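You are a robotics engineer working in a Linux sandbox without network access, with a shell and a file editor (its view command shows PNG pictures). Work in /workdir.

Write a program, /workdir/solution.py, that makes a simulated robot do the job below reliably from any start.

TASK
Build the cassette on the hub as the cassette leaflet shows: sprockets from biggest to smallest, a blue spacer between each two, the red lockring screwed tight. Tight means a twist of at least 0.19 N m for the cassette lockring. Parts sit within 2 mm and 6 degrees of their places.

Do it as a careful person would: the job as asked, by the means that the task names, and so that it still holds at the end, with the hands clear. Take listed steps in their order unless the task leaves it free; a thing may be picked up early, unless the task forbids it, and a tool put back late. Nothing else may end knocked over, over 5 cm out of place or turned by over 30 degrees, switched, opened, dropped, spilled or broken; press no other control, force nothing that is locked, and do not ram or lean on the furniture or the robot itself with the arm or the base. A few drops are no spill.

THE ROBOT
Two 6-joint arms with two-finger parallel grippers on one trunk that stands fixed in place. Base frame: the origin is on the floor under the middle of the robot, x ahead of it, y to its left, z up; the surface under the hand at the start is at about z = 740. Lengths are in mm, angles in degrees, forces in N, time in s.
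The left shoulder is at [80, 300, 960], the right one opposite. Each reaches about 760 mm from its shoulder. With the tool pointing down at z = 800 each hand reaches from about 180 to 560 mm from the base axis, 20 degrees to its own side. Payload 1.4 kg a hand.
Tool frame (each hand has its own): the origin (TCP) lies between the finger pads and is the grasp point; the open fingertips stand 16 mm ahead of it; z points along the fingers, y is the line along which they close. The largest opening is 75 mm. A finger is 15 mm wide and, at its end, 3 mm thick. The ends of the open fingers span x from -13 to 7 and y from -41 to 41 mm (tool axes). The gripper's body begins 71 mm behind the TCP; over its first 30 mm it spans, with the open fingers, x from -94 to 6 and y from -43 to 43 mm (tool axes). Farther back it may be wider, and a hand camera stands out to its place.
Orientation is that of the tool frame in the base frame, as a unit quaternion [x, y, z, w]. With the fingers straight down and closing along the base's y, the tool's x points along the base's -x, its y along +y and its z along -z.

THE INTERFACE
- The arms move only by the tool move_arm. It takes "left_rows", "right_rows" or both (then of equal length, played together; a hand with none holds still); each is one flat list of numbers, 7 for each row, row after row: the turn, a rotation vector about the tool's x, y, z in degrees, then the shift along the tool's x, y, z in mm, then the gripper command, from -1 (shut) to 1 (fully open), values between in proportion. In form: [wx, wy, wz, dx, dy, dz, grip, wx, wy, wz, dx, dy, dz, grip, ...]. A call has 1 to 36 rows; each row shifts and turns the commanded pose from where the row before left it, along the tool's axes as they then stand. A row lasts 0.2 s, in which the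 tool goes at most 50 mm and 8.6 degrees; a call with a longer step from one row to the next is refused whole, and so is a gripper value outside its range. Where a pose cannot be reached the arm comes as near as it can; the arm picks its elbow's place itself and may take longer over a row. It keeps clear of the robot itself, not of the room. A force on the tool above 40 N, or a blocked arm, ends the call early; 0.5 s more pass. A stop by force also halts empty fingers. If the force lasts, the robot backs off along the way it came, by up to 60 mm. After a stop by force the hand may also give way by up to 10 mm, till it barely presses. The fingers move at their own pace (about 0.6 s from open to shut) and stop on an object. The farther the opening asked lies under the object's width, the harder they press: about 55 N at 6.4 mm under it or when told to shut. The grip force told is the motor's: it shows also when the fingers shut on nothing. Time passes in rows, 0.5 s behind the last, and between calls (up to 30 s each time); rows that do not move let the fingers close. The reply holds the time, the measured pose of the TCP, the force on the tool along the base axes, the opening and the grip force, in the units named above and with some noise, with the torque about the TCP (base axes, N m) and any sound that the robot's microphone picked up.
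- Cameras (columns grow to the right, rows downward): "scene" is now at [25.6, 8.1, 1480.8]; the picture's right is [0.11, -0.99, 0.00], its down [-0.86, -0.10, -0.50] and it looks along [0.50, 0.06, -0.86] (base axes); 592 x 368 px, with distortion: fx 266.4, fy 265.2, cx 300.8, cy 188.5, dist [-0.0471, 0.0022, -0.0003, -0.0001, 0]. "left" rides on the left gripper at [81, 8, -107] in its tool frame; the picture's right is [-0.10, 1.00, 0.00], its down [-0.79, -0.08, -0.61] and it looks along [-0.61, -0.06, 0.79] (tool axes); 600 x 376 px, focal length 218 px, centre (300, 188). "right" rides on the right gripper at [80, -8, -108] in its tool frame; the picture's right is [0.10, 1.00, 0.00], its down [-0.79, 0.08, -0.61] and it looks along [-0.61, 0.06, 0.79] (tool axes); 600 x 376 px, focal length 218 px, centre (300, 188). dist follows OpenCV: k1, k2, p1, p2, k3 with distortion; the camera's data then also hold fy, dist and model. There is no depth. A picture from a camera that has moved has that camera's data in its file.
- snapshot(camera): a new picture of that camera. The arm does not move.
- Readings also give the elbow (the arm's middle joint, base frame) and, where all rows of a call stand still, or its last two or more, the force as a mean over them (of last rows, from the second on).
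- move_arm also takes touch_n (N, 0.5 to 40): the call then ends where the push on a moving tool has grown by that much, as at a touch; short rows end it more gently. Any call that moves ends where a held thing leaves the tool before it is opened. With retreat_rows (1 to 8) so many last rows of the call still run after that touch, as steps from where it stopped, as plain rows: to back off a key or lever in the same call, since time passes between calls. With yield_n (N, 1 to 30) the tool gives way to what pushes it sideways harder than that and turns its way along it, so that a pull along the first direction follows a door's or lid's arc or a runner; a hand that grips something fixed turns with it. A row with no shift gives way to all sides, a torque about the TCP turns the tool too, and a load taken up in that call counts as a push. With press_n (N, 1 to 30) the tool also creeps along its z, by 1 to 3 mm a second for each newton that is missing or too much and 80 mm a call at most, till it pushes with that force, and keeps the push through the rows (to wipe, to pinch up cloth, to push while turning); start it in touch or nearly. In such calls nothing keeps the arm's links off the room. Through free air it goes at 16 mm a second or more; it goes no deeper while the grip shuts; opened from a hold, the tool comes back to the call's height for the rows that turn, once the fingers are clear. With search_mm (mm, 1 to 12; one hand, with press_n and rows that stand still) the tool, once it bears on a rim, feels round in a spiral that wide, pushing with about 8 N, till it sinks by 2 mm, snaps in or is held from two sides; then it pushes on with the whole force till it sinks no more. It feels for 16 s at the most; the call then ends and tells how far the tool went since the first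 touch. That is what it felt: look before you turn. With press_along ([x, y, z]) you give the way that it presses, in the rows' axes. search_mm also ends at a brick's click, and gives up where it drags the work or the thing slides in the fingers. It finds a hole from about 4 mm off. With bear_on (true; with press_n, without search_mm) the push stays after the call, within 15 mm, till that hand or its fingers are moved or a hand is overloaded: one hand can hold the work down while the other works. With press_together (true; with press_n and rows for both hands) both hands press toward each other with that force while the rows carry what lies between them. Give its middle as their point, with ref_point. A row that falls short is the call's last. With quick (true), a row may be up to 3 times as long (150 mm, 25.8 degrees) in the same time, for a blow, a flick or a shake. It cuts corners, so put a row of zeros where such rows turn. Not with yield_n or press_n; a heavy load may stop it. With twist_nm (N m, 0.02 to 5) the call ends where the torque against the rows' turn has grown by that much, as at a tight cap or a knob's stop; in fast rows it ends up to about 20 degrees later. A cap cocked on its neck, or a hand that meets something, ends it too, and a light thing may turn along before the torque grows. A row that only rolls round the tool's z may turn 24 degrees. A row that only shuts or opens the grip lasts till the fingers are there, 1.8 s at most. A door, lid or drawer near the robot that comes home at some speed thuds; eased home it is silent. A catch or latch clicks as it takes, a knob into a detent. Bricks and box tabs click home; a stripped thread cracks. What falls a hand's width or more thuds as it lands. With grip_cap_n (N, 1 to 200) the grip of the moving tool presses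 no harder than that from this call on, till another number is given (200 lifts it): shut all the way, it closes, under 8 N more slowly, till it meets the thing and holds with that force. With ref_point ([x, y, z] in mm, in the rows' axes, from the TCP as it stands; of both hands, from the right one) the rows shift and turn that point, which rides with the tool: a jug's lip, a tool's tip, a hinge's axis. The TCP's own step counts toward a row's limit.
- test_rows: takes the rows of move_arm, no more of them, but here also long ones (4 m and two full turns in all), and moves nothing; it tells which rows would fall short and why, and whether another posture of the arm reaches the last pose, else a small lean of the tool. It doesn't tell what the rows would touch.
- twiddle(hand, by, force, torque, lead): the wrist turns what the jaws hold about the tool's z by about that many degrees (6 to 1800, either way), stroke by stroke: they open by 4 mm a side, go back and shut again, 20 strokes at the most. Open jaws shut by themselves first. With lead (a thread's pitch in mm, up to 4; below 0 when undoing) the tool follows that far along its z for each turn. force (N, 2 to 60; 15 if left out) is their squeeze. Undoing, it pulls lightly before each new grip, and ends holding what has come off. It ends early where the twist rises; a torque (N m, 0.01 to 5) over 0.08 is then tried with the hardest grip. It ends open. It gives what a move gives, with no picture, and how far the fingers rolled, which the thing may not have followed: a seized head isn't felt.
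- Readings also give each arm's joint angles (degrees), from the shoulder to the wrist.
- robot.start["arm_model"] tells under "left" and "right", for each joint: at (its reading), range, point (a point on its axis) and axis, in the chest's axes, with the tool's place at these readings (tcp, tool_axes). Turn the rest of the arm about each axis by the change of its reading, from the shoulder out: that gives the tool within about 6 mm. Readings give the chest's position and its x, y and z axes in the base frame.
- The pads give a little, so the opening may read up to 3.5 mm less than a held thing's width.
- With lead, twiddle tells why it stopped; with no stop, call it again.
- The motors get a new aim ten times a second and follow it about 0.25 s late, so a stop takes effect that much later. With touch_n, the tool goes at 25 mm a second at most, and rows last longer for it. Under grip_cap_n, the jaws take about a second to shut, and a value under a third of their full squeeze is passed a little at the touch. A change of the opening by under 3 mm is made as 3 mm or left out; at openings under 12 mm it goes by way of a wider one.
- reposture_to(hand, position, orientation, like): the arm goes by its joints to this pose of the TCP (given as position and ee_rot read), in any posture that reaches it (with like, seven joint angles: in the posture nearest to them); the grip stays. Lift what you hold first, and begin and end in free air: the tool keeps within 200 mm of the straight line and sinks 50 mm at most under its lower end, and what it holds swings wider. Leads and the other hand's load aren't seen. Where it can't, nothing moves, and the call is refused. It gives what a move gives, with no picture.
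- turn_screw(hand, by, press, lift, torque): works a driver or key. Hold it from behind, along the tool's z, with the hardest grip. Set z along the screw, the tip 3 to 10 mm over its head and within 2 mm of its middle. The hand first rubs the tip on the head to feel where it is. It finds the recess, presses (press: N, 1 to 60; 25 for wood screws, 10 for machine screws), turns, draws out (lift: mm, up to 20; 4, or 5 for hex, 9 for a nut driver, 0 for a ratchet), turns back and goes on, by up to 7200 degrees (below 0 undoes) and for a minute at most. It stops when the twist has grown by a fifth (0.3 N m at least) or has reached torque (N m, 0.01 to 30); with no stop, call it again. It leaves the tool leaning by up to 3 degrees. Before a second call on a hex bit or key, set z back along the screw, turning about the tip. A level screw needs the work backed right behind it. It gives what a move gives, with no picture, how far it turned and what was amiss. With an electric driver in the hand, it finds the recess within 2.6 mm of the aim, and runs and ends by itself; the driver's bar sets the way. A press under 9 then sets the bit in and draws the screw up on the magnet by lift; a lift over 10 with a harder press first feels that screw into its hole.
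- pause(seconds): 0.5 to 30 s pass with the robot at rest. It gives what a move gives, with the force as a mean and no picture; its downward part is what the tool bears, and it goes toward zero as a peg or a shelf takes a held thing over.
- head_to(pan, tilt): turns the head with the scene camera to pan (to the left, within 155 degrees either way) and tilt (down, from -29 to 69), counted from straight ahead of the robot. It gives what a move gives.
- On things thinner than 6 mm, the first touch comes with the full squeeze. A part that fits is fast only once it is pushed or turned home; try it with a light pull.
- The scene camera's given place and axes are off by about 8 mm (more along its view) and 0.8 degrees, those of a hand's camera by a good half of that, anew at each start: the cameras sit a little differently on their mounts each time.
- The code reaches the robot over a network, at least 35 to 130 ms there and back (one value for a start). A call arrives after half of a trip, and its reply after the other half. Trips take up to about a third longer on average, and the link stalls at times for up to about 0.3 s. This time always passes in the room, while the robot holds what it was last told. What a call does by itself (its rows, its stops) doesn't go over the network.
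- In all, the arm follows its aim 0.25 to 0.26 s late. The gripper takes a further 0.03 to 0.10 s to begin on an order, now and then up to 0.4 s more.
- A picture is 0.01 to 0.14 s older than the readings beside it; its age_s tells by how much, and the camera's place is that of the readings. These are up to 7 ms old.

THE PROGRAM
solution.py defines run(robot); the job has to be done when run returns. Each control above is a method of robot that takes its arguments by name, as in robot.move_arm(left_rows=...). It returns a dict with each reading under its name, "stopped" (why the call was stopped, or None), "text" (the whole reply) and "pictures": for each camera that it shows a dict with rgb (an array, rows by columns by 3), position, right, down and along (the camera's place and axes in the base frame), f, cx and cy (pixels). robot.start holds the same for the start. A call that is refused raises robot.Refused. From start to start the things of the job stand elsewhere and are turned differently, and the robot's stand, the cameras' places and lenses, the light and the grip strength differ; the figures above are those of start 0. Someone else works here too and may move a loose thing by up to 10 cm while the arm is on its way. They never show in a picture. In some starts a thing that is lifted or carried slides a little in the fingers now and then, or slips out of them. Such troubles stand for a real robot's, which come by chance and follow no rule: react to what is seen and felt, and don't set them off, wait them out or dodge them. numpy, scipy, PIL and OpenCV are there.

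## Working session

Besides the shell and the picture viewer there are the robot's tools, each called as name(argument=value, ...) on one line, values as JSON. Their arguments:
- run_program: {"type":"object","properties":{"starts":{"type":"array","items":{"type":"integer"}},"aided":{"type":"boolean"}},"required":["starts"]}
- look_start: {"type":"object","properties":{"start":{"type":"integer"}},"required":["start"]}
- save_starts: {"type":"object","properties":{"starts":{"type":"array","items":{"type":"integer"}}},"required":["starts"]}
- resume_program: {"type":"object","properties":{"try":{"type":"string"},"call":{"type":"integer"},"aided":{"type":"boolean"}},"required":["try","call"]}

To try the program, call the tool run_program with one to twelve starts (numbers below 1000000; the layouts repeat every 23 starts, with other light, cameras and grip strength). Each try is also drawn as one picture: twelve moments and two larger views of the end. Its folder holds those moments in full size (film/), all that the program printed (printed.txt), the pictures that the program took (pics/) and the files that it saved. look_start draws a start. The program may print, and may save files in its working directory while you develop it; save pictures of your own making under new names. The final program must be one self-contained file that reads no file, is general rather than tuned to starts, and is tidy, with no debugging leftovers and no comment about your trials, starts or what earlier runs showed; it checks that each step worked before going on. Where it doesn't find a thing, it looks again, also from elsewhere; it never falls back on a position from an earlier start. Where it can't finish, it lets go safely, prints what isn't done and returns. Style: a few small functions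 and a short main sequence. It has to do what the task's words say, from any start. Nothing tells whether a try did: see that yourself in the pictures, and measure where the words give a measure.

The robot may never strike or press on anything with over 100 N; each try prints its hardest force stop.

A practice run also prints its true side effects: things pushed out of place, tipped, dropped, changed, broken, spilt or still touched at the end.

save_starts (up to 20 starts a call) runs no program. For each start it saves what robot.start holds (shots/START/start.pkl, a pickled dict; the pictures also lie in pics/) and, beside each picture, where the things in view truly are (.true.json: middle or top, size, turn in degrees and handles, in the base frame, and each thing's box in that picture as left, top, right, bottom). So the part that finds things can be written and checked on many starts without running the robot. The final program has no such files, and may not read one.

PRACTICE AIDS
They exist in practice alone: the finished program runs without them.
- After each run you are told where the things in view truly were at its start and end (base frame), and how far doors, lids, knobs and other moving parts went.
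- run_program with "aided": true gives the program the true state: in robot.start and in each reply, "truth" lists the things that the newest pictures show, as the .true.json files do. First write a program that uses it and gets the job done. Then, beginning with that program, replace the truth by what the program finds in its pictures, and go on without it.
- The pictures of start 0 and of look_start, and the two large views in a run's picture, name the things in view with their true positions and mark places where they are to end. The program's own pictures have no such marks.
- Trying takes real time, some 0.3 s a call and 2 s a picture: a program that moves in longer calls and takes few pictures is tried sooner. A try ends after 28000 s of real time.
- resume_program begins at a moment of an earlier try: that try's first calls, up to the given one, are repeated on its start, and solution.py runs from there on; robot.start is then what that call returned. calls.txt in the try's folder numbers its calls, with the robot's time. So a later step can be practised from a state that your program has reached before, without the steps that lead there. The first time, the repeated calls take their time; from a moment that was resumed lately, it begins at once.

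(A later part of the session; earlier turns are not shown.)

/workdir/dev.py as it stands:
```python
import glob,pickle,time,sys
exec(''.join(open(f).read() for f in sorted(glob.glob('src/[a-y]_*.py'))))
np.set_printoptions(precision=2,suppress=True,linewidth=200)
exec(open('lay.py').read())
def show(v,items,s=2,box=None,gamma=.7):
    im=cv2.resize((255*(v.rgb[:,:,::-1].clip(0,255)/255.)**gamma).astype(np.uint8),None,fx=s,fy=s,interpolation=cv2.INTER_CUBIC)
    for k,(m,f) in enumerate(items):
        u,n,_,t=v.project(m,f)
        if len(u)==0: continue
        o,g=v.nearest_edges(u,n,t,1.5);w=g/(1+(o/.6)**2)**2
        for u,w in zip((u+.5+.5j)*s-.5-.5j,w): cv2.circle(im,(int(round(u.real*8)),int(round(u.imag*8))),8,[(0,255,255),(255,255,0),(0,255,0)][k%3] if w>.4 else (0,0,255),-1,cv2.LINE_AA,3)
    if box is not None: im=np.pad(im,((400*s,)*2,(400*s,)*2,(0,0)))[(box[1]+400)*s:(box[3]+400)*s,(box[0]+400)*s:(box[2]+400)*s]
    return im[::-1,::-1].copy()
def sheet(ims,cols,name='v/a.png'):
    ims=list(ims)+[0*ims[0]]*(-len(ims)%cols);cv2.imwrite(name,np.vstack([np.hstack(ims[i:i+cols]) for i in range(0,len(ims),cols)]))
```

```bash
cd /workdir && sed -n 1,330p src/g_*.py
```

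```text
# ---------------------------------------------------------------- the steps

def scan_for_board(robot):
    for pan in None, 0, 25, -25:
        if pan is not None:
            robot.head_to(pan=pan, tilt=55)
        board, match = find_board(robot.snapshot(camera="scene")["pictures"]["scene"])
        log('  scan', pan, match, board[:2, 3], heading_of(board[:, 0]))
        if match > .2:
            return board
    raise Trouble("the green board is not to be seen")


def calibrate(bench, arm, aside):
    """Learn from three views where a hand and its camera truly are. Tells whether the views fit the board."""
    side, pictures = SIDE[arm.hand], []
    arm.asked = 75
    for x, y, z, swing, tilt in (-200, 300, 950, 0, 15), (-170, 200, 900, -45, 15), (-160, 300, 850, 25, 25):
        bench.travel(arm, bench.facing(arm, np.array([x - aside, MAT[1] + side * y, z + aside]), tilt, side * swing))
        pictures.append(arm.snapshot())
    if arm.mount is arm.given_mount:
        arm.find_mount(pictures + [bench.robot.start["pictures"][arm.hand]])
    return arm.mount is not arm.given_mount and np.mean([bench.look(arm, picture).board_share for picture in pictures]) > .42 - aside / 400


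def survey(bench, afresh):
    """Make sure of both hands' places; if their views don't fit, start over from what the scene camera shows."""
    for aside in 0, 15, 30:
        if afresh or aside:
            board = scan_for_board(bench.robot)
            for arm in bench.arms.values():
                arm.start_over(board)
        if all(calibrate(bench, arm, aside) for arm in bench.arms.values()):
            return
        park_both(bench)
    raise Trouble("the hand cameras don't show the board")


def park_both(bench):
    """Take both hands out of the way, the upper one first."""
    for arm in sorted(bench.arms.values(), key=lambda arm: -arm.tool()[2, 3]):
        bench.park(arm)


def straddle(heading, tilt, depth, middle=(2, 0, 12)):
    """The tool with its fingers on both sides of a lying part, their tips this deep under its middle."""
    grasp = pointing((0, 0, 0), heading, tilt) @ inv(shift(*middle))
    return shift(0, 0, depth_of(grasp) - depth) @ grasp


def depth_of(grasp):
    return -place(grasp, np.array([6, 0, 16]))[2]


def shallow(grasp):
    """Whether the fingertips have to rest on what lies under the part."""
    return depth_of(grasp) < 0


def stands(frame):
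    return abs(frame[2, 2]) < .5


def pinched(grasp):
    return abs(grasp[2, 1]) > .8


def grasps(part):
    """Ways to hold a part by its edges, as (cost, tool frame in the part's frame).

    A sprocket that is too wide for the fingers is held between its bore, best at a notch, and its rim.
    Where there is no room under a part, upright fingers still get hold of its edges."""
    if stands(part.frame):
        styles = [(abs(tilt - 24) / 2 + lean ** 2 / 4, tilt, lean, part.depth) for tilt, lean in product((20, 26, 32, 35, 38), range(0, 13, 3))]
    else:
        styles = [(abs(tilt - 12) / 2 + 5 * (part.depth - depth), tilt, 0, depth) for tilt in range(5, 46, 5)
                  for depth in {part.depth, min(part.depth, 7)}]
        styles += [(40 + 3 * tilt, tilt, 0, min(1.5, part.half - 2)) for tilt in range(0, 31, 5)]
    for (cost, tilt, lean, depth), angle in product(styles, range(0, 360, 5 if stands(part.frame) else 10)):
        if not part.wide:
            yield cost, straddle(angle, tilt, depth)
        for side in (1, -1) * part.wide:
            inner = turn(Z * (angle - 90 * side)) @ shift(0, side * 14, 0) @ turn(X * -side * lean)
            off_notch = np.interp(abs(angle % 40 - 20), (0, 5, 10), (0, 6, 30))
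            yield cost + off_notch, inner @ straddle(0, tilt, depth, (-min(7.5, tilt / 2), 0, 0)) @ shift(0, side * part.width / 2, 0)


def strain(arm, *tools):
    """A cost for how near these poses bring the arm to its limits."""
    slack = arm.slack(*tools) if arm.slack(tools[-1]) > 2 else 0
    return abs(arm.solve(tools[0])) @ (.05, 0, 0, 0, .05, .1) - 1.5 * min(slack, 12) if slack > 2 else np.inf


def crowding(free):
    """A cost for how little room there is, by a test of whether a margin is free."""
    return 60 / (sum(map(free, (2, 5, 10, 15))) + .01) ** 1.5


def placements(bench, arm, grasp):
    """Ways to hold the part over the hub, its notches over the ribs, as (cost, frame on the hub's axis)."""
    lowest = THREAD_TOP if bench.part.wide and not pinched(grasp) else bench.stack_top()
    for angle, droop in product(range(30, 390, 40 if bench.part.teeth else 20), (1, 2, 3, 4) if pinched(grasp) else (0,)):
        frame = turn(Z * angle) @ turn(np.cross(Z, grasp[:3, 2]) * droop)
        tools = [bench.hub(z) @ frame @ grasp for z in (ABOVE_HUB, lowest)]
        yield droop ** 2 / 2 + strain(arm, *tools, tools[1] @ shift(0, 0, -30 * pinched(grasp))), frame


def approach(bench, grasp):
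    """The poses on the way to a grasp, along the slanting fingers; for a shallow one they end just above it."""
    tool, depth = bench.pose() @ grasp, depth_of(grasp)
    backs = depth + 15, depth + bench.part.half + 3 + 2 * (depth < 4), 3.5 * shallow(grasp)
    return [shift(0, 0, lift) @ tool @ shift(-.3 * back, 0, -back) for lift, back in zip((15, 0, 0), backs)]


def ways_to_take(bench, arm):
    """Grasps with which a hand can both take the part and bring it to the hub, the easier ones first."""
    pose, options = bench.pose(), []
    crossing = max(0, (MAT[1] - pose[1, 3]) * SIDE[arm.hand]) / (2 if stands(pose) else 20)
    for cost, grasp in grasps(bench.part):
        tools = approach(bench, grasp)
        cost += strain(arm, *tools) + crossing
        if cost < np.inf:
            cost += 15 * sum(norm(difference(tool, tools[-1])) < 15 for tool in bench.part.tried)
            options.append((cost, grasp, tools))
    for cost, grasp, tools in sorted(options, key=itemgetter(0)):
        if bench.clear(arm, tools[-1], 2, True):
            cost += min(cost for cost, _ in placements(bench, arm, grasp))
            cost += crowding(lambda margin: all(bench.clear(arm, tool, margin, True) for tool in tools))
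            if cost < IMPOSSIBLE:
                yield cost, arm, grasp


def reach_for_part(bench):
    """Bring a hand near the part, for the easiest grasp to which there is a free way."""
    options = [option for arm in bench.arms.values() for option in islice(ways_to_take(bench, arm), 40)]
    for _, arm, grasp in sorted(options, key=itemgetter(0)):
        bench.park(arm.other)
        arm.asked, tools = bench.part.opening, approach(bench, grasp)
        path = bench.route(arm, tools[0])
        if path:
            log('  plan', arm.hand, np.degrees(np.arcsin(grasp[2, :2])), 'depth %.1f' % depth_of(grasp), arm.solve(tools[-1]), 'cost %.0f' % _, heading_of(grasp[:3, 1] * np.sign(-inv(grasp)[1, 3])) % 40 - 20)
            bench.part.tried.append(tools[-1])
            arm.follow(path)
            return arm, grasp
    raise Trouble("no hand reaches it")


def see_part(bench, arm):
    if not bench.see(arm):
        raise Trouble("it is not where it should be")


def see_hub(bench, arm):
    for doubt in 0, 1, 4:
        bench.belief.loosen("hub", doubt * np.array([2, 8, 8]))
        if bench.look(arm).hub_share > .25:
            return
    raise Trouble("the hub is not to be seen")


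def take(bench):
    part = bench.part
    arm, grasp = reach_for_part(bench)
    for stage, tolerance in (1, 2.5), (2, 1.2), (2, 1.5):
        see_part(bench, arm)
        arm.settle(approach(bench, grasp)[stage], tolerance)
    if shallow(grasp):
        arm.follow([arm.bearing(bench.pose() @ grasp, -push * Z) for push in (0, 0, 1, 3, 5)], free=False)
        arm.weight = -5
        log('   pressed', difference(bench.pose() @ grasp, arm.tool()))
    arm.grip(0, 22 if part.wide else 100)
    if abs(arm.opening - part.width) > 8:
        raise Trouble("the fingers missed it")
    held = inv(arm.tool()) @ bench.pose()
    held[1, 3] = inv(grasp)[1, 3]
    bench.expect(part, arm.tool() @ held, SLIP + (0, 0, 4 * part.wide, 0, part.wide, 0), arm)
    lift_out(arm)
    see_part(bench, arm)


def lift_out(arm):
    """Lift the held part straight up; if it jams, let it go."""
    start = arm.tool()
    arm.follow([arm.solve(shift(0, 0, z) @ start) for z in range(0, 33, 4)], free=False)
    log('   lifted', (arm.tool() - start)[:3, 3], arm.opening)
    if arm.tool()[2, 3] < start[2, 3] + 18:
        arm.glide(start, free=False)
        arm.let_go(14)
        raise Trouble("it is stuck")


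def on_hub(bench):
    """How far the part is from the hub's axis, and how high."""
    x, y, z = (inv(bench.hub()) @ bench.pose())[:3, 3]
    return np.hypot(x, y), z


def rim_grasp(part, arm, angle):
    return turn(Z * angle) @ shift(max(part.radius + 3, 44), 0, 0) @ turn(Y * -90) @ turn(Z * 90 * SIDE[arm.hand])


def at_rim(bench, grasp):
    """The level tool for a pinch of the part, which may lie askew."""
    pose = bench.pose()
    level, rim = turn(Z * heading_of(pose[:3, 0])), -grasp[:3, 2] * (bench.part.radius - 6)
    return shift(*place(pose, rim) - place(level, rim)) @ level @ grasp


def pinches(bench, arms):
    for arm, angle in product(arms, range(0, 360, 3)):
        grasp = rim_grasp(bench.part, arm, angle)
        tool = at_rim(bench, grasp)
        cost = strain(arm, tool, tool @ shift(0, 0, -40))
        if cost < np.inf and not bench.solid(place(tool, hand_points(24)), 2, [arm.other] * (len(arms) == 1)).any():
            yield cost / 2 + min(cost for cost, _ in placements(bench, arm, grasp)), (arm, grasp)


def pinch(bench):
    """Take a wide sprocket by its faces, from the other hand or from the top of the hub."""
    part, giver = bench.part, bench.holder
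    arm, grasp = best(pinches(bench, [giver.other] if giver else bench.arms.values()))
    log('  plan', arm.hand, arm.solve(at_rim(bench, grasp)))
    if not giver:
        bench.park(arm.other)
    arm.asked = 24
    bench.travel(arm, at_rim(bench, grasp) @ shift(0, 0, -40))
    if not giver:
        bench.watch(arm.other, bench.hub(SPLINE_TOP)[:3, 3])
    for back, tolerance in (20, 2.5), (0, 1.5):
        bench.look(arm)
        arm.settle(at_rim(bench, grasp) @ shift(0, 0, -back), tolerance)
    bench.look(arm)
    arm.grip(0)
    if not .5 < arm.opening < 4:
        raise Trouble("the fingers missed its rim")
    see_part(bench, arm.other)
    bench.expect(part, bench.pose(), [3, 3, 3, 2, 2, 2], arm)
    if giver:
        giver.grip(part.opening)
        giver.lift(30)


def carry(bench):
    """Bring the part over the hub, so that the other hand can reach a wide sprocket's rim."""
    part, arm = bench.part, bench.holder
    grasp = inv(bench.pose()) @ arm.tool()
    taker = place(rim_grasp(part, arm.other, -90 * SIDE[arm.hand]), hand_points(24))

    def nearness(frame):
        return crowding(lambda margin: not in_hand(place(inv(frame @ grasp), taker), arm.opening, 8 + 2 * margin).any())

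    frame = best((cost + (nearness(frame) if part.wide else 0), frame) for cost, frame in placements(bench, arm, grasp))
    bench.park(arm.other)
    for ahead in 0, 12, 24, 36, 0:
        bench.travel(arm, shift(ahead, 0, 0) @ bench.hub(ABOVE_HUB) @ frame @ grasp)
        see_part(bench, arm)
        if not part.wide or any(cost < IMPOSSIBLE for cost, _ in pinches(bench, [arm.other])):
            break


def spiral(reach):
    """Steps that feel round for the way onto the hub, as (nudge of the part from where it rests, push)."""
    for t in np.linspace(0, 1, int(6 + 4 * reach)):
        size = reach * np.sin(np.pi * t ** 1.5)
        yield np.r_[Z * size * np.sin(9 * t), polar(size, (400 + 150 * reach) * t) - .5 * Z], -(.7 + t ** 3) * Z


def hook(ahead, reach):
    """Steps in which a ring's near side dips past the ledge and is pushed against the hub, which centres it."""
    side = np.cross(ahead, Z)
    for t in np.linspace(0, 1, 14):
        tilt, back, push = (np.interp(t, (.1, .4, .6, 1), values) for values in ((8, 8, 8, 0), (2, 0, 0, 0), (0, .8, .8, .3)))
        yield np.r_[side * tilt, -back * ahead - (.7 + t) * Z], reach * push * (ahead + .4 * np.sin(14 * t) * side) - (.7 + t ** 3) * Z


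def thread_on(bench, watcher):
    """Lower the held part over the hub and feel for the way in. Tells whether it sank past its resting height."""
    part, arm = bench.part, bench.holder
    frame = best(placements(bench, arm, inv(bench.pose()) @ arm.tool()))
    at = lambda z, step=np.zeros(6): bench.hub(part.rest + z) @ nudge(step) @ frame @ inv(bench.pose()) @ arm.tool()
    for attempt, reach in enumerate((2, 3, 4.5, 5.5)):
        steps = list(spiral(reach) if part.teeth else hook(polar(1, heading_of(-at(0)[:, 0])), reach))
        first = steps[0][0] * (1, 1, 1, 1, 1, 0)
        for z, tolerance in (max(0, THREAD_TOP - part.rest) + 7, 1.5), (5, 1), (4, 1.2):
            if on_hub(bench)[1] > part.rest + z or z < 6:
                see_part(bench, watcher)
                arm.settle(at(z, first), tolerance)
        path = [arm.solve(at(z, first)) for z in (2, 1, 0)] + [arm.bearing(at(0, step), push) for step, push in steps]
        arm.follow(path + [arm.bearing(at(-2), -2.5 * Z)], free=False)
        log('   spiral')
        bench.see(watcher)
        if threaded(bench):
            log('   force', arm.reply[arm.hand + '_gripper_force'], 'attempts', attempt + 1)
            return True
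    return False


def slide_down(arm, drop):
    down = shift(0, 0, -drop) @ arm.tool()
    for push in range(4):
        if arm.tool()[2, 3] > down[2, 3] + 1.5:
            arm.follow([arm.bearing(tool, -.5 * push * Z) for tool in between(arm.tool(), down, 3 if push else 7)], free=False)
            log('   down', (arm.tool() - down)[:3, 3])


def put_on(bench):
    """Slide the held part onto the hub and let it go. A hand that pinches can't see it, so the other one watches."""
    part, arm = bench.part, bench.holder
    watcher, seat = arm.other if part.wide else arm, bench.seat()
    if part.wide:
        bench.watch(watcher, bench.hub(SPLINE_TOP)[:3, 3])
    see_hub(bench, watcher)
    room_to_sink = part.rest - seat > 4
    if not thread_on(bench, watcher) and room_to_sink:
        raise Trouble("it doesn't go onto the hub")
    slide_down(arm, (arm.tool()[2, 3] if part.wide else on_hub(bench)[1]) - seat - (5.5 if bench.stack else 3))
    bench.expect(part, bench.seated(), RELEASED)
    arm.let_go(4 if part.wide else 12)
    if part.wide:
        arm.glide(arm.tool() @ shift(0, 0, -42), 5, free=False)
    arm.lift(20 if part.wide else 930 - arm.tool()[2, 3])
    see_part(bench, watcher)
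    if not threaded(bench):
        raise Trouble("it has not gone onto the hub")


def threaded(bench):
    """Whether the part lies round the hub, with no side of it caught on top."""
```

```bash
cd /workdir && sed -n 330,600p src/g_*.py; cat src/z_dev.py
```

```text
    """Whether the part lies round the hub, with no side of it caught on top."""
    (offset, z), rest = on_hub(bench), bench.part.rest
    highest = z + 18 * np.sin(np.radians(max(0, slant(bench) - 2.5)))
    return offset < 5 and slant(bench) < 20 and bench.stack_top() - 3 < highest < rest - min(2.5, .6 + .2 * (rest - bench.seat()))


def slant(bench):
    return np.degrees(np.arccos(bench.pose()[2, 2].clip(-1, 1)))


def press_home(bench):
    """See that the part lies on the stack; push it down with both fingertips while it doesn't."""
    part, seat = bench.part, bench.seat()
    for push in 0, 4, 8:
        if push:
            normal, span = bench.pose()[:3, 2], min(62, 2 * part.radius - 10) if part.teeth else 38
            tools = [(arm, bench.hub(seat) @ straddle(angle, tilt, -part.half - 2, (6, 0, 16)))
                     for arm, angle, tilt in product(bench.arms.values(), range(0, 360, 10), range(10, 41, 10))]
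            arm, tool = best((strain(arm, shift(0, 0, ABOVE_HUB - seat) @ tool, tool) - 200 * abs(normal @ tool[:3, 1]), (arm, tool)) for arm, tool in tools)
            bench.park(arm.other)
            arm.asked = span + 10
            bench.travel(arm, shift(0, 0, ABOVE_HUB - seat) @ tool)
            for z in THREAD_TOP, on_hub(bench)[1] + 6:
                bench.look(arm)
                arm.settle(shift(0, 0, z - seat) @ tool)
            arm.grip(span)
            arm.follow([arm.solve(frame) for frame in between(arm.tool(), tool, 8)] + [arm.bearing(tool, -push * Z)], free=False)
            arm.let_go(10)
            arm.lift(930 - arm.tool()[2, 3])
            bench.expect(part, bench.seated(), RELEASED)
            see_part(bench, arm)
        if on_hub(bench)[1] < seat + 1.8 and slant(bench) < 5:
            log('   SEATED %.2f %.1f' % (on_hub(bench)[1] - seat, slant(bench)))
            return
    raise Trouble("it doesn't slide down to its place")


def screw_tight(bench):
    """Turn the lockring, stroke by stroke, till the twist stands well above what the free turning showed."""
    part, z, twists = bench.part, on_hub(bench)[1], [.14] * 5 + [.3]
    ahead = lambda arm: heading_of(bench.hub()[:3, 3] - arm.shoulder[:3, 3])
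    at = lambda arm, angle, lift=0: shift(*bench.hub()[:2, 3], z + lift) @ straddle(ahead(arm) + angle, 22, min(5, z - SPLINE_TOP - 1.8))
    sweep = lambda arm: [angle for angle in range(80, -81, -8) if arm.slack(at(arm, angle, 3)) > 2]
    arm = best((norm(difference(arm.tool(), at(arm, 0))) / 50 - len(sweep(arm)), arm) for arm in bench.arms.values() if sweep(arm))
    bench.park(arm.other)
    arm.asked, angle = 54, 0
    bench.travel(arm, at(arm, angle, 20))
    for _ in range(14):
        angles = sweep(arm)
        arm.follow([arm.solve(at(arm, a, 3)) for a in np.linspace(angle, angles[0], len(angles))])
        bench.see(arm)
        z, angle = on_hub(bench)[1], angles[0]
        arm.settle(at(arm, angle))
        arm.grip(0, 40)
        if abs(arm.opening - part.width) > 5:
            raise Trouble("the fingers missed it")
        tight = lambda: min(twists[-2:]) > np.median(twists) + .32
        while angle > angles[-1] and not tight():
            start, angle = angle, max(angles[-1], angle - (4 if max(twists[-2:]) > np.median(twists) + .1 else 24))
            arm.follow([arm.bearing(at(arm, a), -.5 * Z) for a in np.arange(angle, start, 6)[::-1]], free=False)
            twists.append(arm.reply[arm.hand + "_ft_torque"][2])
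            log('   turn', angle, (arm.tool() - at(arm, angle))[:3, 3], arm.reply[arm.hand + '_ft_torque'], arm.reply[arm.hand + '_contact_force'], arm.opening)
        arm.let_go(13)
        if tight():
            arm.lift(35)
            see_part(bench, arm)
            if on_hub(bench)[1] > RING_HOME + 1.8:
                raise Trouble("it is tight before it is down")
            return
    raise Trouble("it doesn't get tight")


# ---------------------------------------------------------------- finding a lost part

def lying_places(bench, arm, picture):
    """Frames at which something round and of the part's size seems to lie."""
    part = bench.part
    view = View(dict(picture, rgb=cv2.GaussianBlur(picture["rgb"], (0, 0), 2 if part.teeth else .5)))
    outline = (ring_model(part.radius - 5, 16.8, 0, ANY) if part.teeth else part.model[part.model[:, 7] != ANY])[::2]
    grid = np.array(list(product(range(-400, 110, 4), range(-700, 470, 4), (745, 765))), float)
    sight = arm.camera()[:3, 3] - grid
    grid = grid[view.inside[view.index(view.pixel(place(inv(arm.camera()), grid)))] & (sight[:, 2] > .45 * norm(sight, axis=1))]
    pixels, ahead = (view.pixel(place(inv(arm.camera()), grid[:, None] + outline[:, :3] + step * outline[:, 3:6])) for step in (0, .1))
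    scores = view.agreement(pixels, -1j * np.exp(1j * np.angle(ahead - pixels)), int(outline[0, 7]), 1.5)
    scores = (np.tanh(8 * scores) * view.inside[view.index(pixels)]).mean(1)
    for other in bench.waiting[1:]:
        scores[norm(grid - other.frame[:3, 3], axis=1) < 30] = -1
    for _ in range(10 * bool(len(grid))):
        spot = grid[scores.argmax()]
        scores[norm(grid - spot, axis=1) < 35] = -1
        yield shift(*spot)


def leaning_places(bench):
    """Frames at which the part may hang on the hub's top, lie on the stack or lean against the hub's foot."""
    radius = bench.part.radius
    for side in (turn(Z * heading) for heading in range(0, 360, 30)):
        if not bench.part.teeth:
            yield bench.hub(SPLINE_TOP) @ side @ turn(Y * 30) @ shift(8, 0, 0)
            yield bench.hub(bench.stack_top()) @ side @ shift(radius + 20, 0, 0)
        for angle in (50, 70) * bench.part.wide:
            yield bench.hub(771) @ side @ shift(22 + 1.6 * radius * np.cos(np.radians(angle)), 0, 0) @ turn(Y * angle) @ shift(-radius, 0, 0)


def possible(bench, arm, frame):
    """Whether a sighting can be true: not seen edge on, not one of the other parts, and not inside the hub."""
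    eye, points = (inv(frame) @ arm.camera())[:3, 3], place(frame, bench.part.model[:, :3])
    others = [(inv(frame) @ other.frame)[:3, 3] for other in bench.waiting[1:]]
    mistaken = any(norm(other) < 60 and norm(np.cross(other, eye)) < 18 * norm(eye) for other in others)
    return eye[2] > .33 * norm(eye) and not mistaken and bench.solid(points[points[:, 2] > 775], -2, ()).sum() < 9


def above_floor(part, frame, camera):
    """A sighting, brought toward the camera as far as the part would else lie in the board or the table."""
    sight = (camera - frame)[:3, 3]
    return shift(*sight / sight[2] * max(0, floor_under(frame[:3, 3]) + part.half - frame[2, 3])) @ frame


def best_sighting(bench, arm, frames, view):
    """The share of the part's edges that the best fit near any of these frames finds, and its frame."""
    part, fits = bench.part, [(0, frames[0])]
    for frame, angle in product(frames, range(0, 360 if part.teeth else 1, 40)):
        frame = frame @ turn(Z * angle)
        fit = view.fit(bench.visible(arm, part.model, frame), inv(arm.camera()) @ frame, np.diag([8, 8, 10, 4, 4, 6]) ** 2)
        if possible(bench, arm, frame @ nudge(fit.nudge)):
            fits.append((fit.share, above_floor(part, frame @ nudge(fit.nudge), arm.camera())))
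    return max(fits, key=itemgetter(0))


def look_at(bench, frame):
    """Take a picture of the face of a part at this frame."""
    arm = bench.arms["left" if frame[1, 3] > MAT[1] else "right"]
    bench.park(arm.other)
    bench.watch(arm, place(frame, 60 * Z) - 60 * Z)
    return arm, arm.snapshot()


def sightings(bench, last):
    """Look at one spot after the other, and at what seems to be the part again from near."""
    hub = bench.hub(SPLINE_TOP)
    frames = [last, bench.part.home] + [bench.hub(z) @ turn(Z * 30) for z in np.linspace(bench.stack_top(), bench.part.rest + 2, 4)]
    spots = [last if stands(last) else shift(*last[:2, 3], 830)] * int(norm((last - hub)[:2, 3]) > 90)
    spots += [shift(0, y, 0) @ hub for y in (20, -20)] + [shift(x, MAT[1] + y, 850) for x in (-60, -260) for y in (120, -120, 350, -350)]
    for spot in spots:
        arm, picture = look_at(bench, spot)
        view = bench.look(arm, picture)
        share, frame = best_sighting(bench, arm, [*frames, *leaning_places(bench), *lying_places(bench, arm, picture)], view)
        log('  sighting %.2f' % share, frame[:3, 3], np.degrees(frame[:2, 2]))
        if share > .35:
            arm, picture = look_at(bench, frame)
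            yield best_sighting(bench, arm, [frame], bench.look(arm, picture))


def locate(bench):
    """Search for the part on the hub, in its place on the board, and wherever it may have fallen."""
    last, found = bench.pose(), []
    bench.expect(bench.part, np.eye(4), NUDGED)
    for share, frame in sightings(bench, last):
        log('  FOUND %.2f' % share, frame[:3, 3], np.degrees(frame[:2, 2]))
        if share > .4:
            found.append((-share, frame))
        if share > .5 or sum(norm((frame - other)[:3, 3]) < 4 for _, other in found) > 1:
            break
    bench.expect(bench.part, best(found) if found else last, NUDGED)
    if not found:
        raise Trouble("it is nowhere to be seen")


def withdraw(bench, arm):
    """Open a hand that is near things, and draw it back along its fingers."""
    if arm.asked == 0:
        arm.let_go(14)
    if not bench.clear(arm, arm.tool(), 30):
        arm.glide(arm.tool() @ shift(0, 0, -40), free=False)
        arm.lift(15)


def set_down(bench):
    """Lower the held part onto what is under it, and let it go."""
    arm = bench.holder
    if not arm:
        return
    drop = next(drop for drop in range(0, 1000, 2) if not bench.clear(arm, shift(0, 0, -drop - 2) @ arm.tool(), 1))
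    arm.lift(-drop)
    bench.expect(bench.part, bench.pose(), NUDGED)
    withdraw(bench, arm)


def free_hands(bench):
    """Draw back each hand that doesn't hold the part any more."""
    if bench.holder and (bench.holder.asked or bench.holder.opening < .5):
        bench.expect(bench.part, bench.pose(), NUDGED)
    for arm in bench.arms.values():
        if arm is not bench.holder:
            withdraw(bench, arm)


# ---------------------------------------------------------------- the job

def fit_part(bench):
    """Bring the part in work from wherever it is to its place."""
    part = bench.part
    if bench.holder or not threaded(bench):
        if not bench.holder and not (part.wide and on_hub(bench)[0] < 15):
            take(bench)
        if bench.holder and not pinched(inv(part.frame)):
            carry(bench)
        if part.wide and not (bench.holder and pinched(inv(part.frame))):
            pinch(bench)
        put_on(bench)
    (screw_tight if part is bench.waiting[-1] else press_home)(bench)


def regroup(bench, retry):
    """Get ready for another try; every second time the part is taken afresh."""
    free_hands(bench)
    if retry % 2 == 0:
        set_down(bench)
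    if not bench.holder:
        park_both(bench)
        survey(bench, False)
        locate(bench)


def works(step, bench, *arguments):
    """Tell whether a step works, and print why if it doesn't."""
    try:
        step(bench, *arguments)
        return True
    except (Trouble, bench.robot.Refused) as trouble:
        print(f"{bench.part.name}: {trouble}" if bench.part else trouble)
        report(bench, trouble)
        return False


def add_part(bench, part):
    bench.expect(part, part.home, [2, 2, 4, .5, 2, 1] if part.wide else [.5, .5, 3, 2, 2, .3])
    for retry in range(7):
        if (retry == 0 or works(regroup, bench, retry)) and works(fit_part, bench):
            return bench.stack_up()
    raise Trouble("it could not be fitted")


def build(bench):
    for part in list(bench.waiting):
        add_part(bench, part)


def run(robot):
    bench = Bench(robot)
    if works(survey, bench, True) and works(build, bench):
        print("The cassette is built and its lockring is tight.")
        log('DONE')
    else:
        print("Not done:", ", ".join(part.name for part in bench.waiting))
        works(free_hands, bench)
        works(set_down, bench)
    works(park_both, bench)


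_STATE=None
import pickle,time as _time,traceback
np.set_printoptions(precision=1,suppress=True,linewidth=200)
_L=open('log.txt','w');_S=dict(n=0,t=0,calls=0,items=[],t0=_time.time())
def log(*a): print(f"[{_S['calls']}|{_S['t']:.0f}]",*[' '.join(str(x).split()) for x in a],file=_L,flush=True)
def _wrap(obj,name,fn):
    old=obj[name] if isinstance(obj,dict) else getattr(obj,name);new=lambda *a,**k:fn(old,*a,**k)
    obj.__setitem__(name,new) if isinstance(obj,dict) else setattr(obj,name,new)
def _bm(old,self,view,model,frame_of,enough):
    f0=frame_of();fit=old(self,view,model,frame_of,enough);_S['fit']=fit;_S['items'].append((view.n,np.float32(model),f0,f0@nudge(fit.nudge),fit.share,fit.share>=enough));return fit
_wrap(Belief,'match',_bm)
def _vi(old,self,p): old(self,p);self.n=p.get('n',-1)
_wrap(View,'__init__',_vi)
def _m(old,self,arm,view,model,frame_of,enough):
    t0=arm.tool();ok=old(self,arm,view,model,frame_of,enough);f=_S['fit'];w='%.2f'%f.share+('' if ok>=enough else ' FAIL')
    if model is BOARD: _S['line']=[f'pic{view.n}',arm.hand[0],'board',w,(arm.tool()-t0)[:3,3]]
    elif model is self.hub_model: log(*_S['line'],'hub',w,self.belief['hub'])
    else:
        p=inv(self.hub())@self.pose();near=norm(p[:2,3])<30;p=p if near else self.pose()
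        log('   part',w,'nudge',f.nudge,'ONHUB' if near else 'at',p[:3,3],'tilt',np.degrees(p[:2,2]),'phase %.1f'%((heading_of(p[:3,0])-10)%40-20),*(['inhand',(inv(self.holder.tool())@self.pose())[:3,3],self.belief['part'][:3]] if self.holder else []))
    return ok
_wrap(Bench,'match',_m)
def _st(old,self,tool,*a,**k):
    c=_S['calls'];r=old(self,tool,*a,**k)
    if _S['calls']>c: log('  settle',self.hand[0],_S['calls']-c,(self.tool()-tool)[:3,3],'lag',self.lag['command'])
    return r
_wrap(Arm,'settle',_st)
def _gr(old,self,*a,**k): r=old(self,*a,**k);log('  grip',a,'->',self.opening,self.reply[self.hand+'_gripper_force'],'q',self.joints.round());return r
_wrap(Arm,'grip',_gr)
_TRACE=[]
def _se(old,self,aims,**k):
    try: return old(self,aims,**k)
    finally:
        r=self.reply;h=self.hand
        _TRACE.append(dict(call=_S['calls'],t=_S['t'],hand=h,cmd=joints_for(h,aims[-1]),q=self.joints.copy(),raw=r[h+'_joint angles'],f=r[h+'_contact_force'],m=r[h+'_ft_torque'],w=r[h+'_gripper_width'],g=r[h+'_gripper_force'],tool=self.tool(),rows=len(aims),opt=k,text=r['text']))
_wrap(Arm,'send',_se)
class _Robot:
    def __init__(s,r): s.r=r;s.start=r.start;s.Refused=r.Refused
    def __getattr__(s,name):
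        def call(**k):
            r=getattr(s.r,name)(**k);_S['calls']+=1;_S['t']=r.get('time',_S['t'])
            if r.get('truth'): _S['truth']=r['truth']
            for p in r.get('pictures',{}).values(): p['n']=_S['calls'];cv2.imwrite(f"p{p['n']:04d}.png",p['rgb'][:,:,::-1])
            odd=[l for l in r['text'].split('\n') if not l.startswith(('time','left_','right_','chest','head pan','left joints allow','right joints allow'))]
            if name!='snapshot' and(odd or r['stopped']): log('  !!',name,odd)
            return r
        return call
def _save(bench):
    rb=[a.robot for a in bench.arms.values()]
    for a in bench.arms.values(): a.robot=None;a.reply=dict(getattr(a,'reply',{}))
    r0=getattr(bench,'robot',None);bench.robot=None
    class P(pickle.Pickler):
        def persistent_id(s,o): return o.__name__ if isinstance(o,type) and globals().get(o.__name__) is o and o.__module__==Bench.__module__ else None
    P(open(f"state{_S['calls']}.pkl",'wb')).dump(bench);bench.robot=r0
    for a,r in zip(bench.arms.values(),rb): a.robot=r
def _load(robot):
    import base64,io,zlib
    class U(pickle.Unpickler):
        def persistent_load(s,n): return globals()[n]
    b=U(io.BytesIO(zlib.decompress(base64.b64decode(_STATE)))).load();b.robot=robot;_S['calls']=_CALL
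    for a in b.arms.values(): a.robot=robot
    for h,(c,q,w) in _SYNC.items(): a=b.arms[h];a.command=chain(h,c)[-1];a.note(chain(h,q)[-1]);a.opening=w
    return b
def _step(name):
    def f(old,bench,*a,**k): log('==',name,bench.waiting[0].name);_save(bench);return old(bench,*a,**k)
    if name in globals(): _wrap(globals(),name,f)
for _n in('add_part','carry','pinch','put_on','screw_tight','regroup'): _step(_n)
_run=run
def _start(robot): return next((s for s,p in _STARTS.items() if norm(np.subtract(p,robot.start['right_position']+robot.start['left_position']))<1),None)
def report(b,e): log('TROUBLE',b.part and b.part.name,[(f.name,f.lineno) for f in traceback.extract_tb(e.__traceback__) if f.name not in('<lambda>','f','_se','_st','_gr')][1:],repr(e))
_build=build
def build(b): _MODES.get(_start(b.robot),_MODES.get('all',_build))(b)
def run(robot):
    try: _run(_Robot(robot)) if not _STATE else _RESUME(_load(_Robot(robot)))
    except Exception as e: log('EXC',[(f.name,f.lineno) for f in traceback.extract_tb(e.__traceback__)[-5:]],repr(e))
    finally: log('END real',round(_time.time()-_S['t0']),'cpu',round(_time.process_time()));pickle.dump(_S['items'],open('fits.pkl','wb'));pickle.dump(_TRACE,open('trace.pkl','wb'))
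_STARTS={0: [295.2, -413.5, 992.7, 338.8, 296.4, 995.5], 1: [289.6, -422.0, 991.5, 272.9, 191.8, 1027.7], 2: [264.5, -458.9, 1023.7, 289.8, 162.3, 995.4], 3: [296.4, -410.5, 992.5, 300.6, 259.0, 1016.5], 4: [282.0, -433.9, 990.9, 274.9, 191.0, 1032.9], 5: [289.7, -424.4, 1018.9, 283.3, 174.3, 994.7], 6: [272.6, -450.0, 992.9, 298.5, 152.2, 994.6], 7: [268.2, -459.9, 993.4, 259.3, 93.3, 1028.6], 8: [293.9, -412.8, 992.9, 320.0, 225.0, 994.3], 9: [296.7, -410.8, 990.9, 281.1, 177.6, 995.2], 10: [282.8, -435.2, 992.1, 289.9, 162.9, 995.1], 11: [298.4, -402.3, 992.4, 328.6, 255.5, 995.8], 12: [289.0, -426.9, 992.6, 289.7, 169.1, 995.4], 13: [304.0, -386.3, 993.0, 309.0, 245.5, 995.3], 14: [288.9, -427.1, 993.0, 291.2, 161.3, 995.1], 15: [297.4, -407.5, 1013.0, 281.6, 177.2, 995.3], 16: [303.2, -391.6, 993.2, 295.9, 260.7, 995.1]}
_MODES={}
_FAULT={}
def _drop(a):
    a.asked=min(75,a.opening+9);a.send([a.command]*2);a.asked=0;a.send([a.command]*4);a.relax(a.reply);log('  INJECT',a.tool()[:3,3]);raise Trouble('injected')
def _travel(old,b,a,tool):
    if 'at' not in _FAULT or b.holder is not a: return old(b,a,tool)
    path=b.route(a,tool);a.follow(path[:max(1,int(len(path)*_FAULT.pop('at')))]);_drop(a)
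_wrap(Bench,'travel',_travel)
def _faulty(count,tries=3):
    def f(b):
        R=np.random.default_rng(int(abs(b.robot.start['pictures']['left']['position'][0])*1000+b.robot.start['pictures']['left']['rgb'].sum()));w=b.waiting
        keep=sorted(R.choice(18,count,replace=False,p=np.array([3,.7]*6+[1.5,.7,1.5,.7,1.5,2])/30.1))
        b.waiting=[w[i] for i in keep if i<17]+[p for i,p in enumerate(w) if i not in keep or i==17]
        globals()['screw_tight']=lambda b:None
        for p in [w[i] for i in keep]:
            _FAULT['at']=R.uniform(.05,1.25)
            if p is w[-1]: b.waiting=[p]+b.waiting[:-1];b.seat=lambda:RING_START;globals().update(_save=lambda b:0,press_home=lambda b:0)
            if not works(add_part,b,p): works(free_hands,b);works(set_down,b);b.waiting.pop(0)
    return f
def _loc(old,b):
    if _FAULT.get('lost') is b.part: raise Trouble('skip')
    try: return old(b)
    except Trouble as e:
        if 'nowhere' in str(e) and _MODES: _FAULT['lost']=b.part
        raise
_wrap(globals(),'locate',_loc)
def _reg(old,b,r):
    if _FAULT.get('lost') is b.part: raise Trouble('skip')
    return old(b,r)
_wrap(globals(),'regroup',_reg)
def _surv(old,b,afresh):
    old(b,afresh)
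    if not afresh and _S.get('truth'):
        b.robot.snapshot(camera='scene');a=b.arms['left'];T=_S['truth'];T=T['things'] if isinstance(T,dict) else T
        log('   LIES',*[(place(a.base(),np.array(t['centre'])).round(),t['yaw'],t['tilt']) for t in T if ('sprocket' in t['name'] and abs(t['size'][0]-2*b.part.radius)<2.2 if b.part.teeth else b.part.name[:6] in t['name'] and min(norm(place(a.base(),np.array(t['centre']))[:2]-ALL_PEGS,axis=1))>9)])
_wrap(globals(),'survey',_surv)
def _truth(b):
    T=_S.get('truth');T=T['things'] if isinstance(T,dict) else T
    if T and b.part:
        a=b.arms['left'];p=(inv(a.base())@b.pose())[:3,3];T=[t for t in T if ('sprocket' in t['name'] and abs(t['size'][0]-2*b.part.radius)<2.2 if b.part.teeth else b.part.name[:6] in t['name'])]
        T=sorted(T,key=lambda t:-t['centre'][2] if p[2]>830 else norm(t['centre']-p))[:1]
        log('   TRUE',*[(t['centre'],t['yaw'],t['tilt']) for t in T])
_wrap(Bench,'see',lambda old,b,a:(old(b,a),_truth(b))[0])
```

```bash
cd /workdir && cat sr.py; cat rp.py; ls runs | tail -5; ls runs/039* | head; grep -n "LIES\|sighting\|FOUND\|TROUBLE\|INJECT\|== reg" runs/039*151*/log.txt runs/039*/*151*/log.txt 2>/dev/null | cut -c1-200 | head -70
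```

```text
from rp import *
def views(d,st,pics):
    T=pickle.load(open(d+'/trace.pkl','rb'));b=load(d,st);b.expect(b.part,np.eye(4),NUDGED)
    for l in open(d+'/log.txt'):
        m=re.search(r'pic(\d+) (.)',l)
        if m and int(m[1]) in pics:
            n=int(m[1]);arm=b.arms['left' if m[2]=='l' else 'right']
            for e in T:
                if st<e['call']<n: a=b.arms[e['hand']];a.joints=e['q'];a.loads=loads(a.hand,a.joints);a.opening=e['w']
            c=chain(arm.hand,arm.joints)[-1]@arm.given_mount;p=dict(pic(d,n),position=c[:3,3],right=c[:3,0],down=c[:3,1],along=c[:3,2]);yield n,b,arm,p,b.look(arm,p)
# rp.py TAG RUN starts.. : replay perception on a recorded run
from dev import *
import dev,re,os
dev.log=lambda *a:None
cv2.setNumThreads(1)
def load(d,n):
    class U(pickle.Unpickler):
        def persistent_load(s,n): return getattr(dev,n)
    return U(open(f'{d}/state{n}.pkl','rb')).load()
def pic(d,n): return dict(rgb=cv2.imread(f'{d}/p{n:04d}.png')[:,:,::-1],f=F,cx=300,cy=188)
F=pickle.load(open('shots/0/start.pkl','rb'))['pictures']['left']['f']
def replay(d,out):
    L=open(d+'/log.txt').read().split('\n');T=pickle.load(open(d+'/trace.pkl','rb'));TC={e['call']:e for e in T}
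    i0=next(i for i,l in enumerate(L) if '== step' in l);c0=int(L[i0][1:L[i0].index('|')]);b=load(d,c0);b.waiting=cassette();done=c0;lastpic=0
    if hasattr(b,'stack_up'): b.hub_model=HUB
    for i,l in enumerate(L[i0:-1],i0):
        c=int(l[1:l.index('|')]);w=l.split('] ',1)[1]
        for k in range(done+1,c+1):
            if k in TC: e=TC[k];a=b.arms[e['hand']];a.note(chain(a.hand,e['q'])[-1]);a.opening=e['w'];mover=a
        done=c
        if w.startswith('== step'):
            p=b.waiting[0];b.expect(p,p.frame,[2,2,4,.5,2,1] if p.wide else [.5,.5,3,2,2,.3]);st='take';first=1
        elif w.startswith('== '): st=w.split()[1]
        elif w.startswith('pic'):
            arm=b.arms['left' if w.split()[1]=='l' else 'right'];view=b.look(arm,pic(d,c))
        elif w.startswith('part') and c!=lastpic:
            lastpic=c;sp=c-1 in TC and TC[c-1]['rows'] in(19,27) and st=='put_on' and '==' not in L[i-2]
            if sp: b.belief.loosen('part',SLIP/3)
            if st=='take' and not p.holder and not first: b.belief.loosen('part',[.7,.7,.7,.5,.5,.5] if p.wide else [.2,.2,.7,.5,.5,.1])
            first=0
            for k in range(3):
                ok=b.match(arm,view,p.model,b.pose,.3)
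                if ok or not p.holder: break
                b.belief.loosen('part',1.5*SLIP)
            if sp or st=='seated': out.append(dict(d=d,c=c,name=p.name,st=st,ok=ok,pose=inv(b.hub())@b.pose(),cam=(inv(b.hub())@arm.camera())[:3,3],seat=SEAT+sum(1.8 if q.teeth else 2.65 for q in b.stack)+(.9 if p.teeth else 1.325),hub=b.belief['hub']))
        elif w.startswith('grip (0,)') and st=='take':
            held=inv(mover.tool())@b.pose();held[1,3]=float(re.search(r'inhand \[ ?\S+ (\S+)',' '.join(L[i:i+5]))[1]) if p.wide else 0
            b.expect(p,mover.tool()@held,SLIP+(0,0,4*p.wide,0,0,0),mover)
        elif w.startswith('grip (0,)'): pass
        elif w.startswith('grip') and st=='hand_over': b.expect(p,b.pose(),[3,3,3,2,2,2],b.other(mover))
        elif w.startswith('grip') and st=='put_on':
            b.expect(p,b.hub(b.stack_top()+p.half)@turn(Z*heading_of((inv(b.hub())@b.pose())[:3,0])),[3,3,3,.5,.5,4]);st='seated'
        elif w.startswith(('SEATED','TROUBLE')):
            if st=='put_on' and w[0]=='T': b.expect(p,b.hub(b.stack_top()+p.half)@turn(Z*heading_of((inv(b.hub())@b.pose())[:3,0])),np.ones(6))
            if st in('put_on','seated'):
                if hasattr(b,'stack_up'): b.stack_up()
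                else: b.stack.append(b.waiting.pop(0))
            else: b.waiting.pop(0);b.expect(p,shift(0,0,0),np.ones(6))
            st=''
            if len(b.waiting)==1: break
    return b
if __name__=='__main__':
    exec(os.environ.get('X',''),vars(dev))
    for s in sys.argv[3:]:
        out=[];replay(f'runs/{sys.argv[2]}_start{s}',out);pickle.dump(out,open(f'v/rp_{sys.argv[1]}_{s}.pkl','wb'))
039_start144
039_start148
039_start151
039_start152
039_start154
runs/039_start136:
calls.txt
film
film.png
fits.pkl
log.txt
p0001.png
p0003.png
p0005.png
p0007.png
runs/039_start151/log.txt:38:[27|49] INJECT [-149.3 -267.5 874.3]
runs/039_start151/log.txt:39:[27|49] TROUBLE spacer 2 [('fit_part', 1376), ('carry', 1097), ('_travel', 1513), ('_drop', 1510)] Trouble('injected')
runs/039_start151/log.txt:40:[27|49] == regroup spacer 2
runs/039_start151/log.txt:55:[45|80] LIES (array([ -80., -257., 764.]), -83.0, 0) (array([ -81., -331., 764.]), -83.0, 0) (array([ -82., -407., 764.]), -83.0, 0) (array([ -83., -481., 764.]), -83.0, 0
runs/039_start151/log.txt:59:[48|88] sighting 0.21 [ 84.7 -468.2 761.7] [-6.7 9.7]
runs/039_start151/log.txt:63:[51|100] sighting 0.36 [-105.5 -158.7 855.1] [20.8 15.5]
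runs/039_start151/log.txt:67:[54|114] FOUND 0.00 [-105.4 -158.6 855.3] [20.8 15.6]
runs/039_start151/log.txt:70:[56|116] sighting 0.56 [-162.3 -251.1 833.3] [ 22.5 -10.2]
runs/039_start151/log.txt:73:[58|123] FOUND 0.24 [-165.7 -261.8 822. ] [ 27.9 -11. ]
runs/039_start151/log.txt:77:[61|132] sighting 0.49 [-142.2 -150.6 841.5] [-4.2 -8.7]
runs/039_start151/log.txt:81:[64|144] FOUND 0.07 [-145.7 -148.4 844.7] [-1.6 -2.2]
runs/039_start151/log.txt:84:[66|147] sighting 0.30 [-150. -279. 849.] [36.2 -2.4]
runs/039_start151/log.txt:88:[69|158] sighting 0.21 [-157.9 -75. 835. ] [ 4.2 10.2]
runs/039_start151/log.txt:92:[72|169] sighting 0.57 [-146.2 -267.8 764.9] [ 7.5 -19.6]
runs/039_start151/log.txt:95:[74|175] FOUND 0.57 [-145.2 -265.8 761.2] [ 5.3 -22.1]
runs/039_start151/log.txt:181:[123|254] INJECT [-121.7 15. 893.7]
runs/039_start151/log.txt:182:[123|254] TROUBLE 15-tooth sprocket [('fit_part', 1376), ('carry', 1097), ('_travel', 1513), ('_drop', 1510)] Trouble('injected')
runs/039_start151/log.txt:183:[123|254] == regroup 15-tooth sprocket
runs/039_start151/log.txt:198:[141|284] LIES (array([-121., -0., 769.]), 8.0, 0)
runs/039_start151/log.txt:202:[144|292] sighting 0.28 [ -31.6 -219.1 752.9] [13. -8.5]
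runs/039_start151/log.txt:205:[146|302] sighting 0.28 [ -81.2 -214.5 752.9] [18.6 5.2]
runs/039_start151/log.txt:209:[149|322] sighting 0.30 [-62.5 -3.9 752.9] [6.8 1.8]
runs/039_start151/log.txt:213:[152|339] sighting 0.28 [-117.4 -118.5 888.6] [ -3.8 -13. ]
runs/039_start151/log.txt:217:[155|356] sighting 0.29 [ 101.8 -267.3 765.5] [16.4 1.5]
runs/039_start151/log.txt:221:[158|373] sighting 0.30 [ -21.4 -211.9 752.9] [ 4.8 -5.8]
runs/039_start151/log.txt:225:[161|389] sighting 0.24 [-21.4 -5.9 752.9] [8.5 6.5]
runs/039_start151/log.txt:229:[164|406] sighting 0.33 [ 59.5 130. 740.9] [9.1 8.6]
runs/039_start151/log.txt:233:[167|425] sighting 0.25 [-119.8 153. 777.5] [4.8 4.5]
runs/039_start151/log.txt:237:[170|440] sighting 0.35 [ 89.1 98.8 746.1] [5. 6.6]
runs/039_start151/log.txt:240:[172|454] FOUND 0.21 [ 88.9 97.7 748.7] [8.4 4.8]
runs/039_start151/log.txt:244:[175|463] sighting 0.40 [ 16.6 -329.5 752.9] [16.2 -3.5]
runs/039_start151/log.txt:247:[177|478] FOUND 0.00 [ 16.6 -329.5 752.9] [16.2 -3.5]
runs/039_start151/log.txt:248:[177|478] TROUBLE 15-tooth sprocket [('_reg', 1535), ('regroup', 1391), ('_loc', 1528), ('locate', 1335)] Trouble('it is nowhere to be seen')
runs/039_start151/log.txt:249:[177|478] TROUBLE 15-tooth sprocket [('_reg', 1534)] Trouble('skip')
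runs/039_start151/log.txt:250:[177|478] TROUBLE 15-tooth sprocket [('_reg', 1534)] Trouble('skip')
runs/039_start151/log.txt:251:[177|478] TROUBLE 15-tooth sprocket [('_reg', 1534)] Trouble('skip')
runs/039_start151/log.txt:252:[177|478] TROUBLE 15-tooth sprocket [('_reg', 1534)] Trouble('skip')
runs/039_start151/log.txt:253:[177|478] TROUBLE 15-tooth sprocket [('_reg', 1534)] Trouble('skip')
runs/039_start151/log.txt:254:[177|478] TROUBLE 15-tooth sprocket [('add_part', 1410)] Trouble('it could not be fitted')
runs/039_start151/log.txt:278:[195|511] INJECT [-124.1 -115.9 933. ]
runs/039_start151/log.txt:279:[195|511] TROUBLE spacer 7 [('fit_part', 1376), ('carry', 1097), ('_travel', 1513), ('_drop', 1510)] Trouble('injected')
runs/039_start151/log.txt:280:[195|511] == regroup spacer 7
runs/039_start151/log.txt:295:[213|543] LIES (array([ -80., -259., 766.]), -83.0, 0) (array([ -81., -333., 766.]), -83.0, 0) (array([-127., -128., 885.]), -35.0, 29) (array([ -83., -483., 766.]), -83.
runs/039_start151/log.txt:299:[216|552] sighting 0.47 [-126.3 -113.6 850.8] [2.8 0.4]
runs/039_start151/log.txt:302:[218|557] FOUND 0.00 [-126.3 -113.6 850.8] [2.8 0.4]
runs/039_start151/log.txt:306:[221|568] sighting 0.44 [-121.4 -112.7 879.7] [ 23. -12.3]
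runs/039_start151/log.txt:310:[224|582] FOUND 0.44 [-126.3 -112. 857.4] [14.2 8.3]
runs/039_start151/log.txt:313:[226|584] sighting 0.53 [-142.8 -152.2 840.2] [ -3.1 -11.4]
runs/039_start151/log.txt:317:[229|596] FOUND 0.10 [-144.3 -150.8 847.5] [-12.1 -1.2]
runs/039_start151/log.txt:320:[231|599] sighting 0.55 [-123.7 -112.9 882.2] [ 22.2 -13.5]
runs/039_start151/log.txt:324:[234|611] FOUND 0.39 [-126.6 -112.5 856.1] [6.9 1.7]
runs/039_start151/log.txt:327:[236|616] sighting 0.31 [-110.8 -150.3 846. ] [ 6.1 -0.3]
runs/039_start151/log.txt:331:[239|626] sighting 0.46 [-122.8 -112.5 882.3] [ 23.3 -12.3]
runs/039_start151/log.txt:335:[242|639] FOUND 0.44 [-126.2 -111.9 857.5] [4.7 2.1]
runs/039_start151/log.txt:368:[272|684] INJECT [-125.5 -114.6 932.4]
runs/039_start151/log.txt:369:[272|684] TROUBLE 14-tooth sprocket [('fit_part', 1376), ('carry', 1097), ('_travel', 1513), ('_drop', 1510)] Trouble('injected')
runs/039_start151/log.txt:370:[272|684] == regroup 14-tooth sprocket
runs/039_start151/log.txt:385:[290|714] LIES (array([-130., -128., 889.]), -43.0, 16)
runs/039_start151/log.txt:389:[293|724] sighting 0.70 [-125.6 -114.1 886.9] [ 5. -14.6]
runs/039_start151/log.txt:393:[296|743] FOUND 0.62 [-125.8 -115.5 885.8] [ 4.9 -15.5]
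runs/039_start151/log.txt:471:[355|823] TROUBLE 14-tooth sprocket [('fit_part', 1379), ('put_on', 1157)] Trouble("it doesn't go onto the hub")
runs/039_start151/log.txt:472:[355|823] == regroup 14-tooth sprocket
runs/039_start151/log.txt:487:[374|855] LIES (array([-131., -125., 890.]), -52.0, 13)
runs/039_start151/log.txt:491:[377|865] sighting 0.63 [-126.6 -112. 886.5] [-1.3 13.5]
runs/039_start151/log.txt:494:[379|875] FOUND 0.60 [-126.7 -111.7 887. ] [-0.6 13.4]
```

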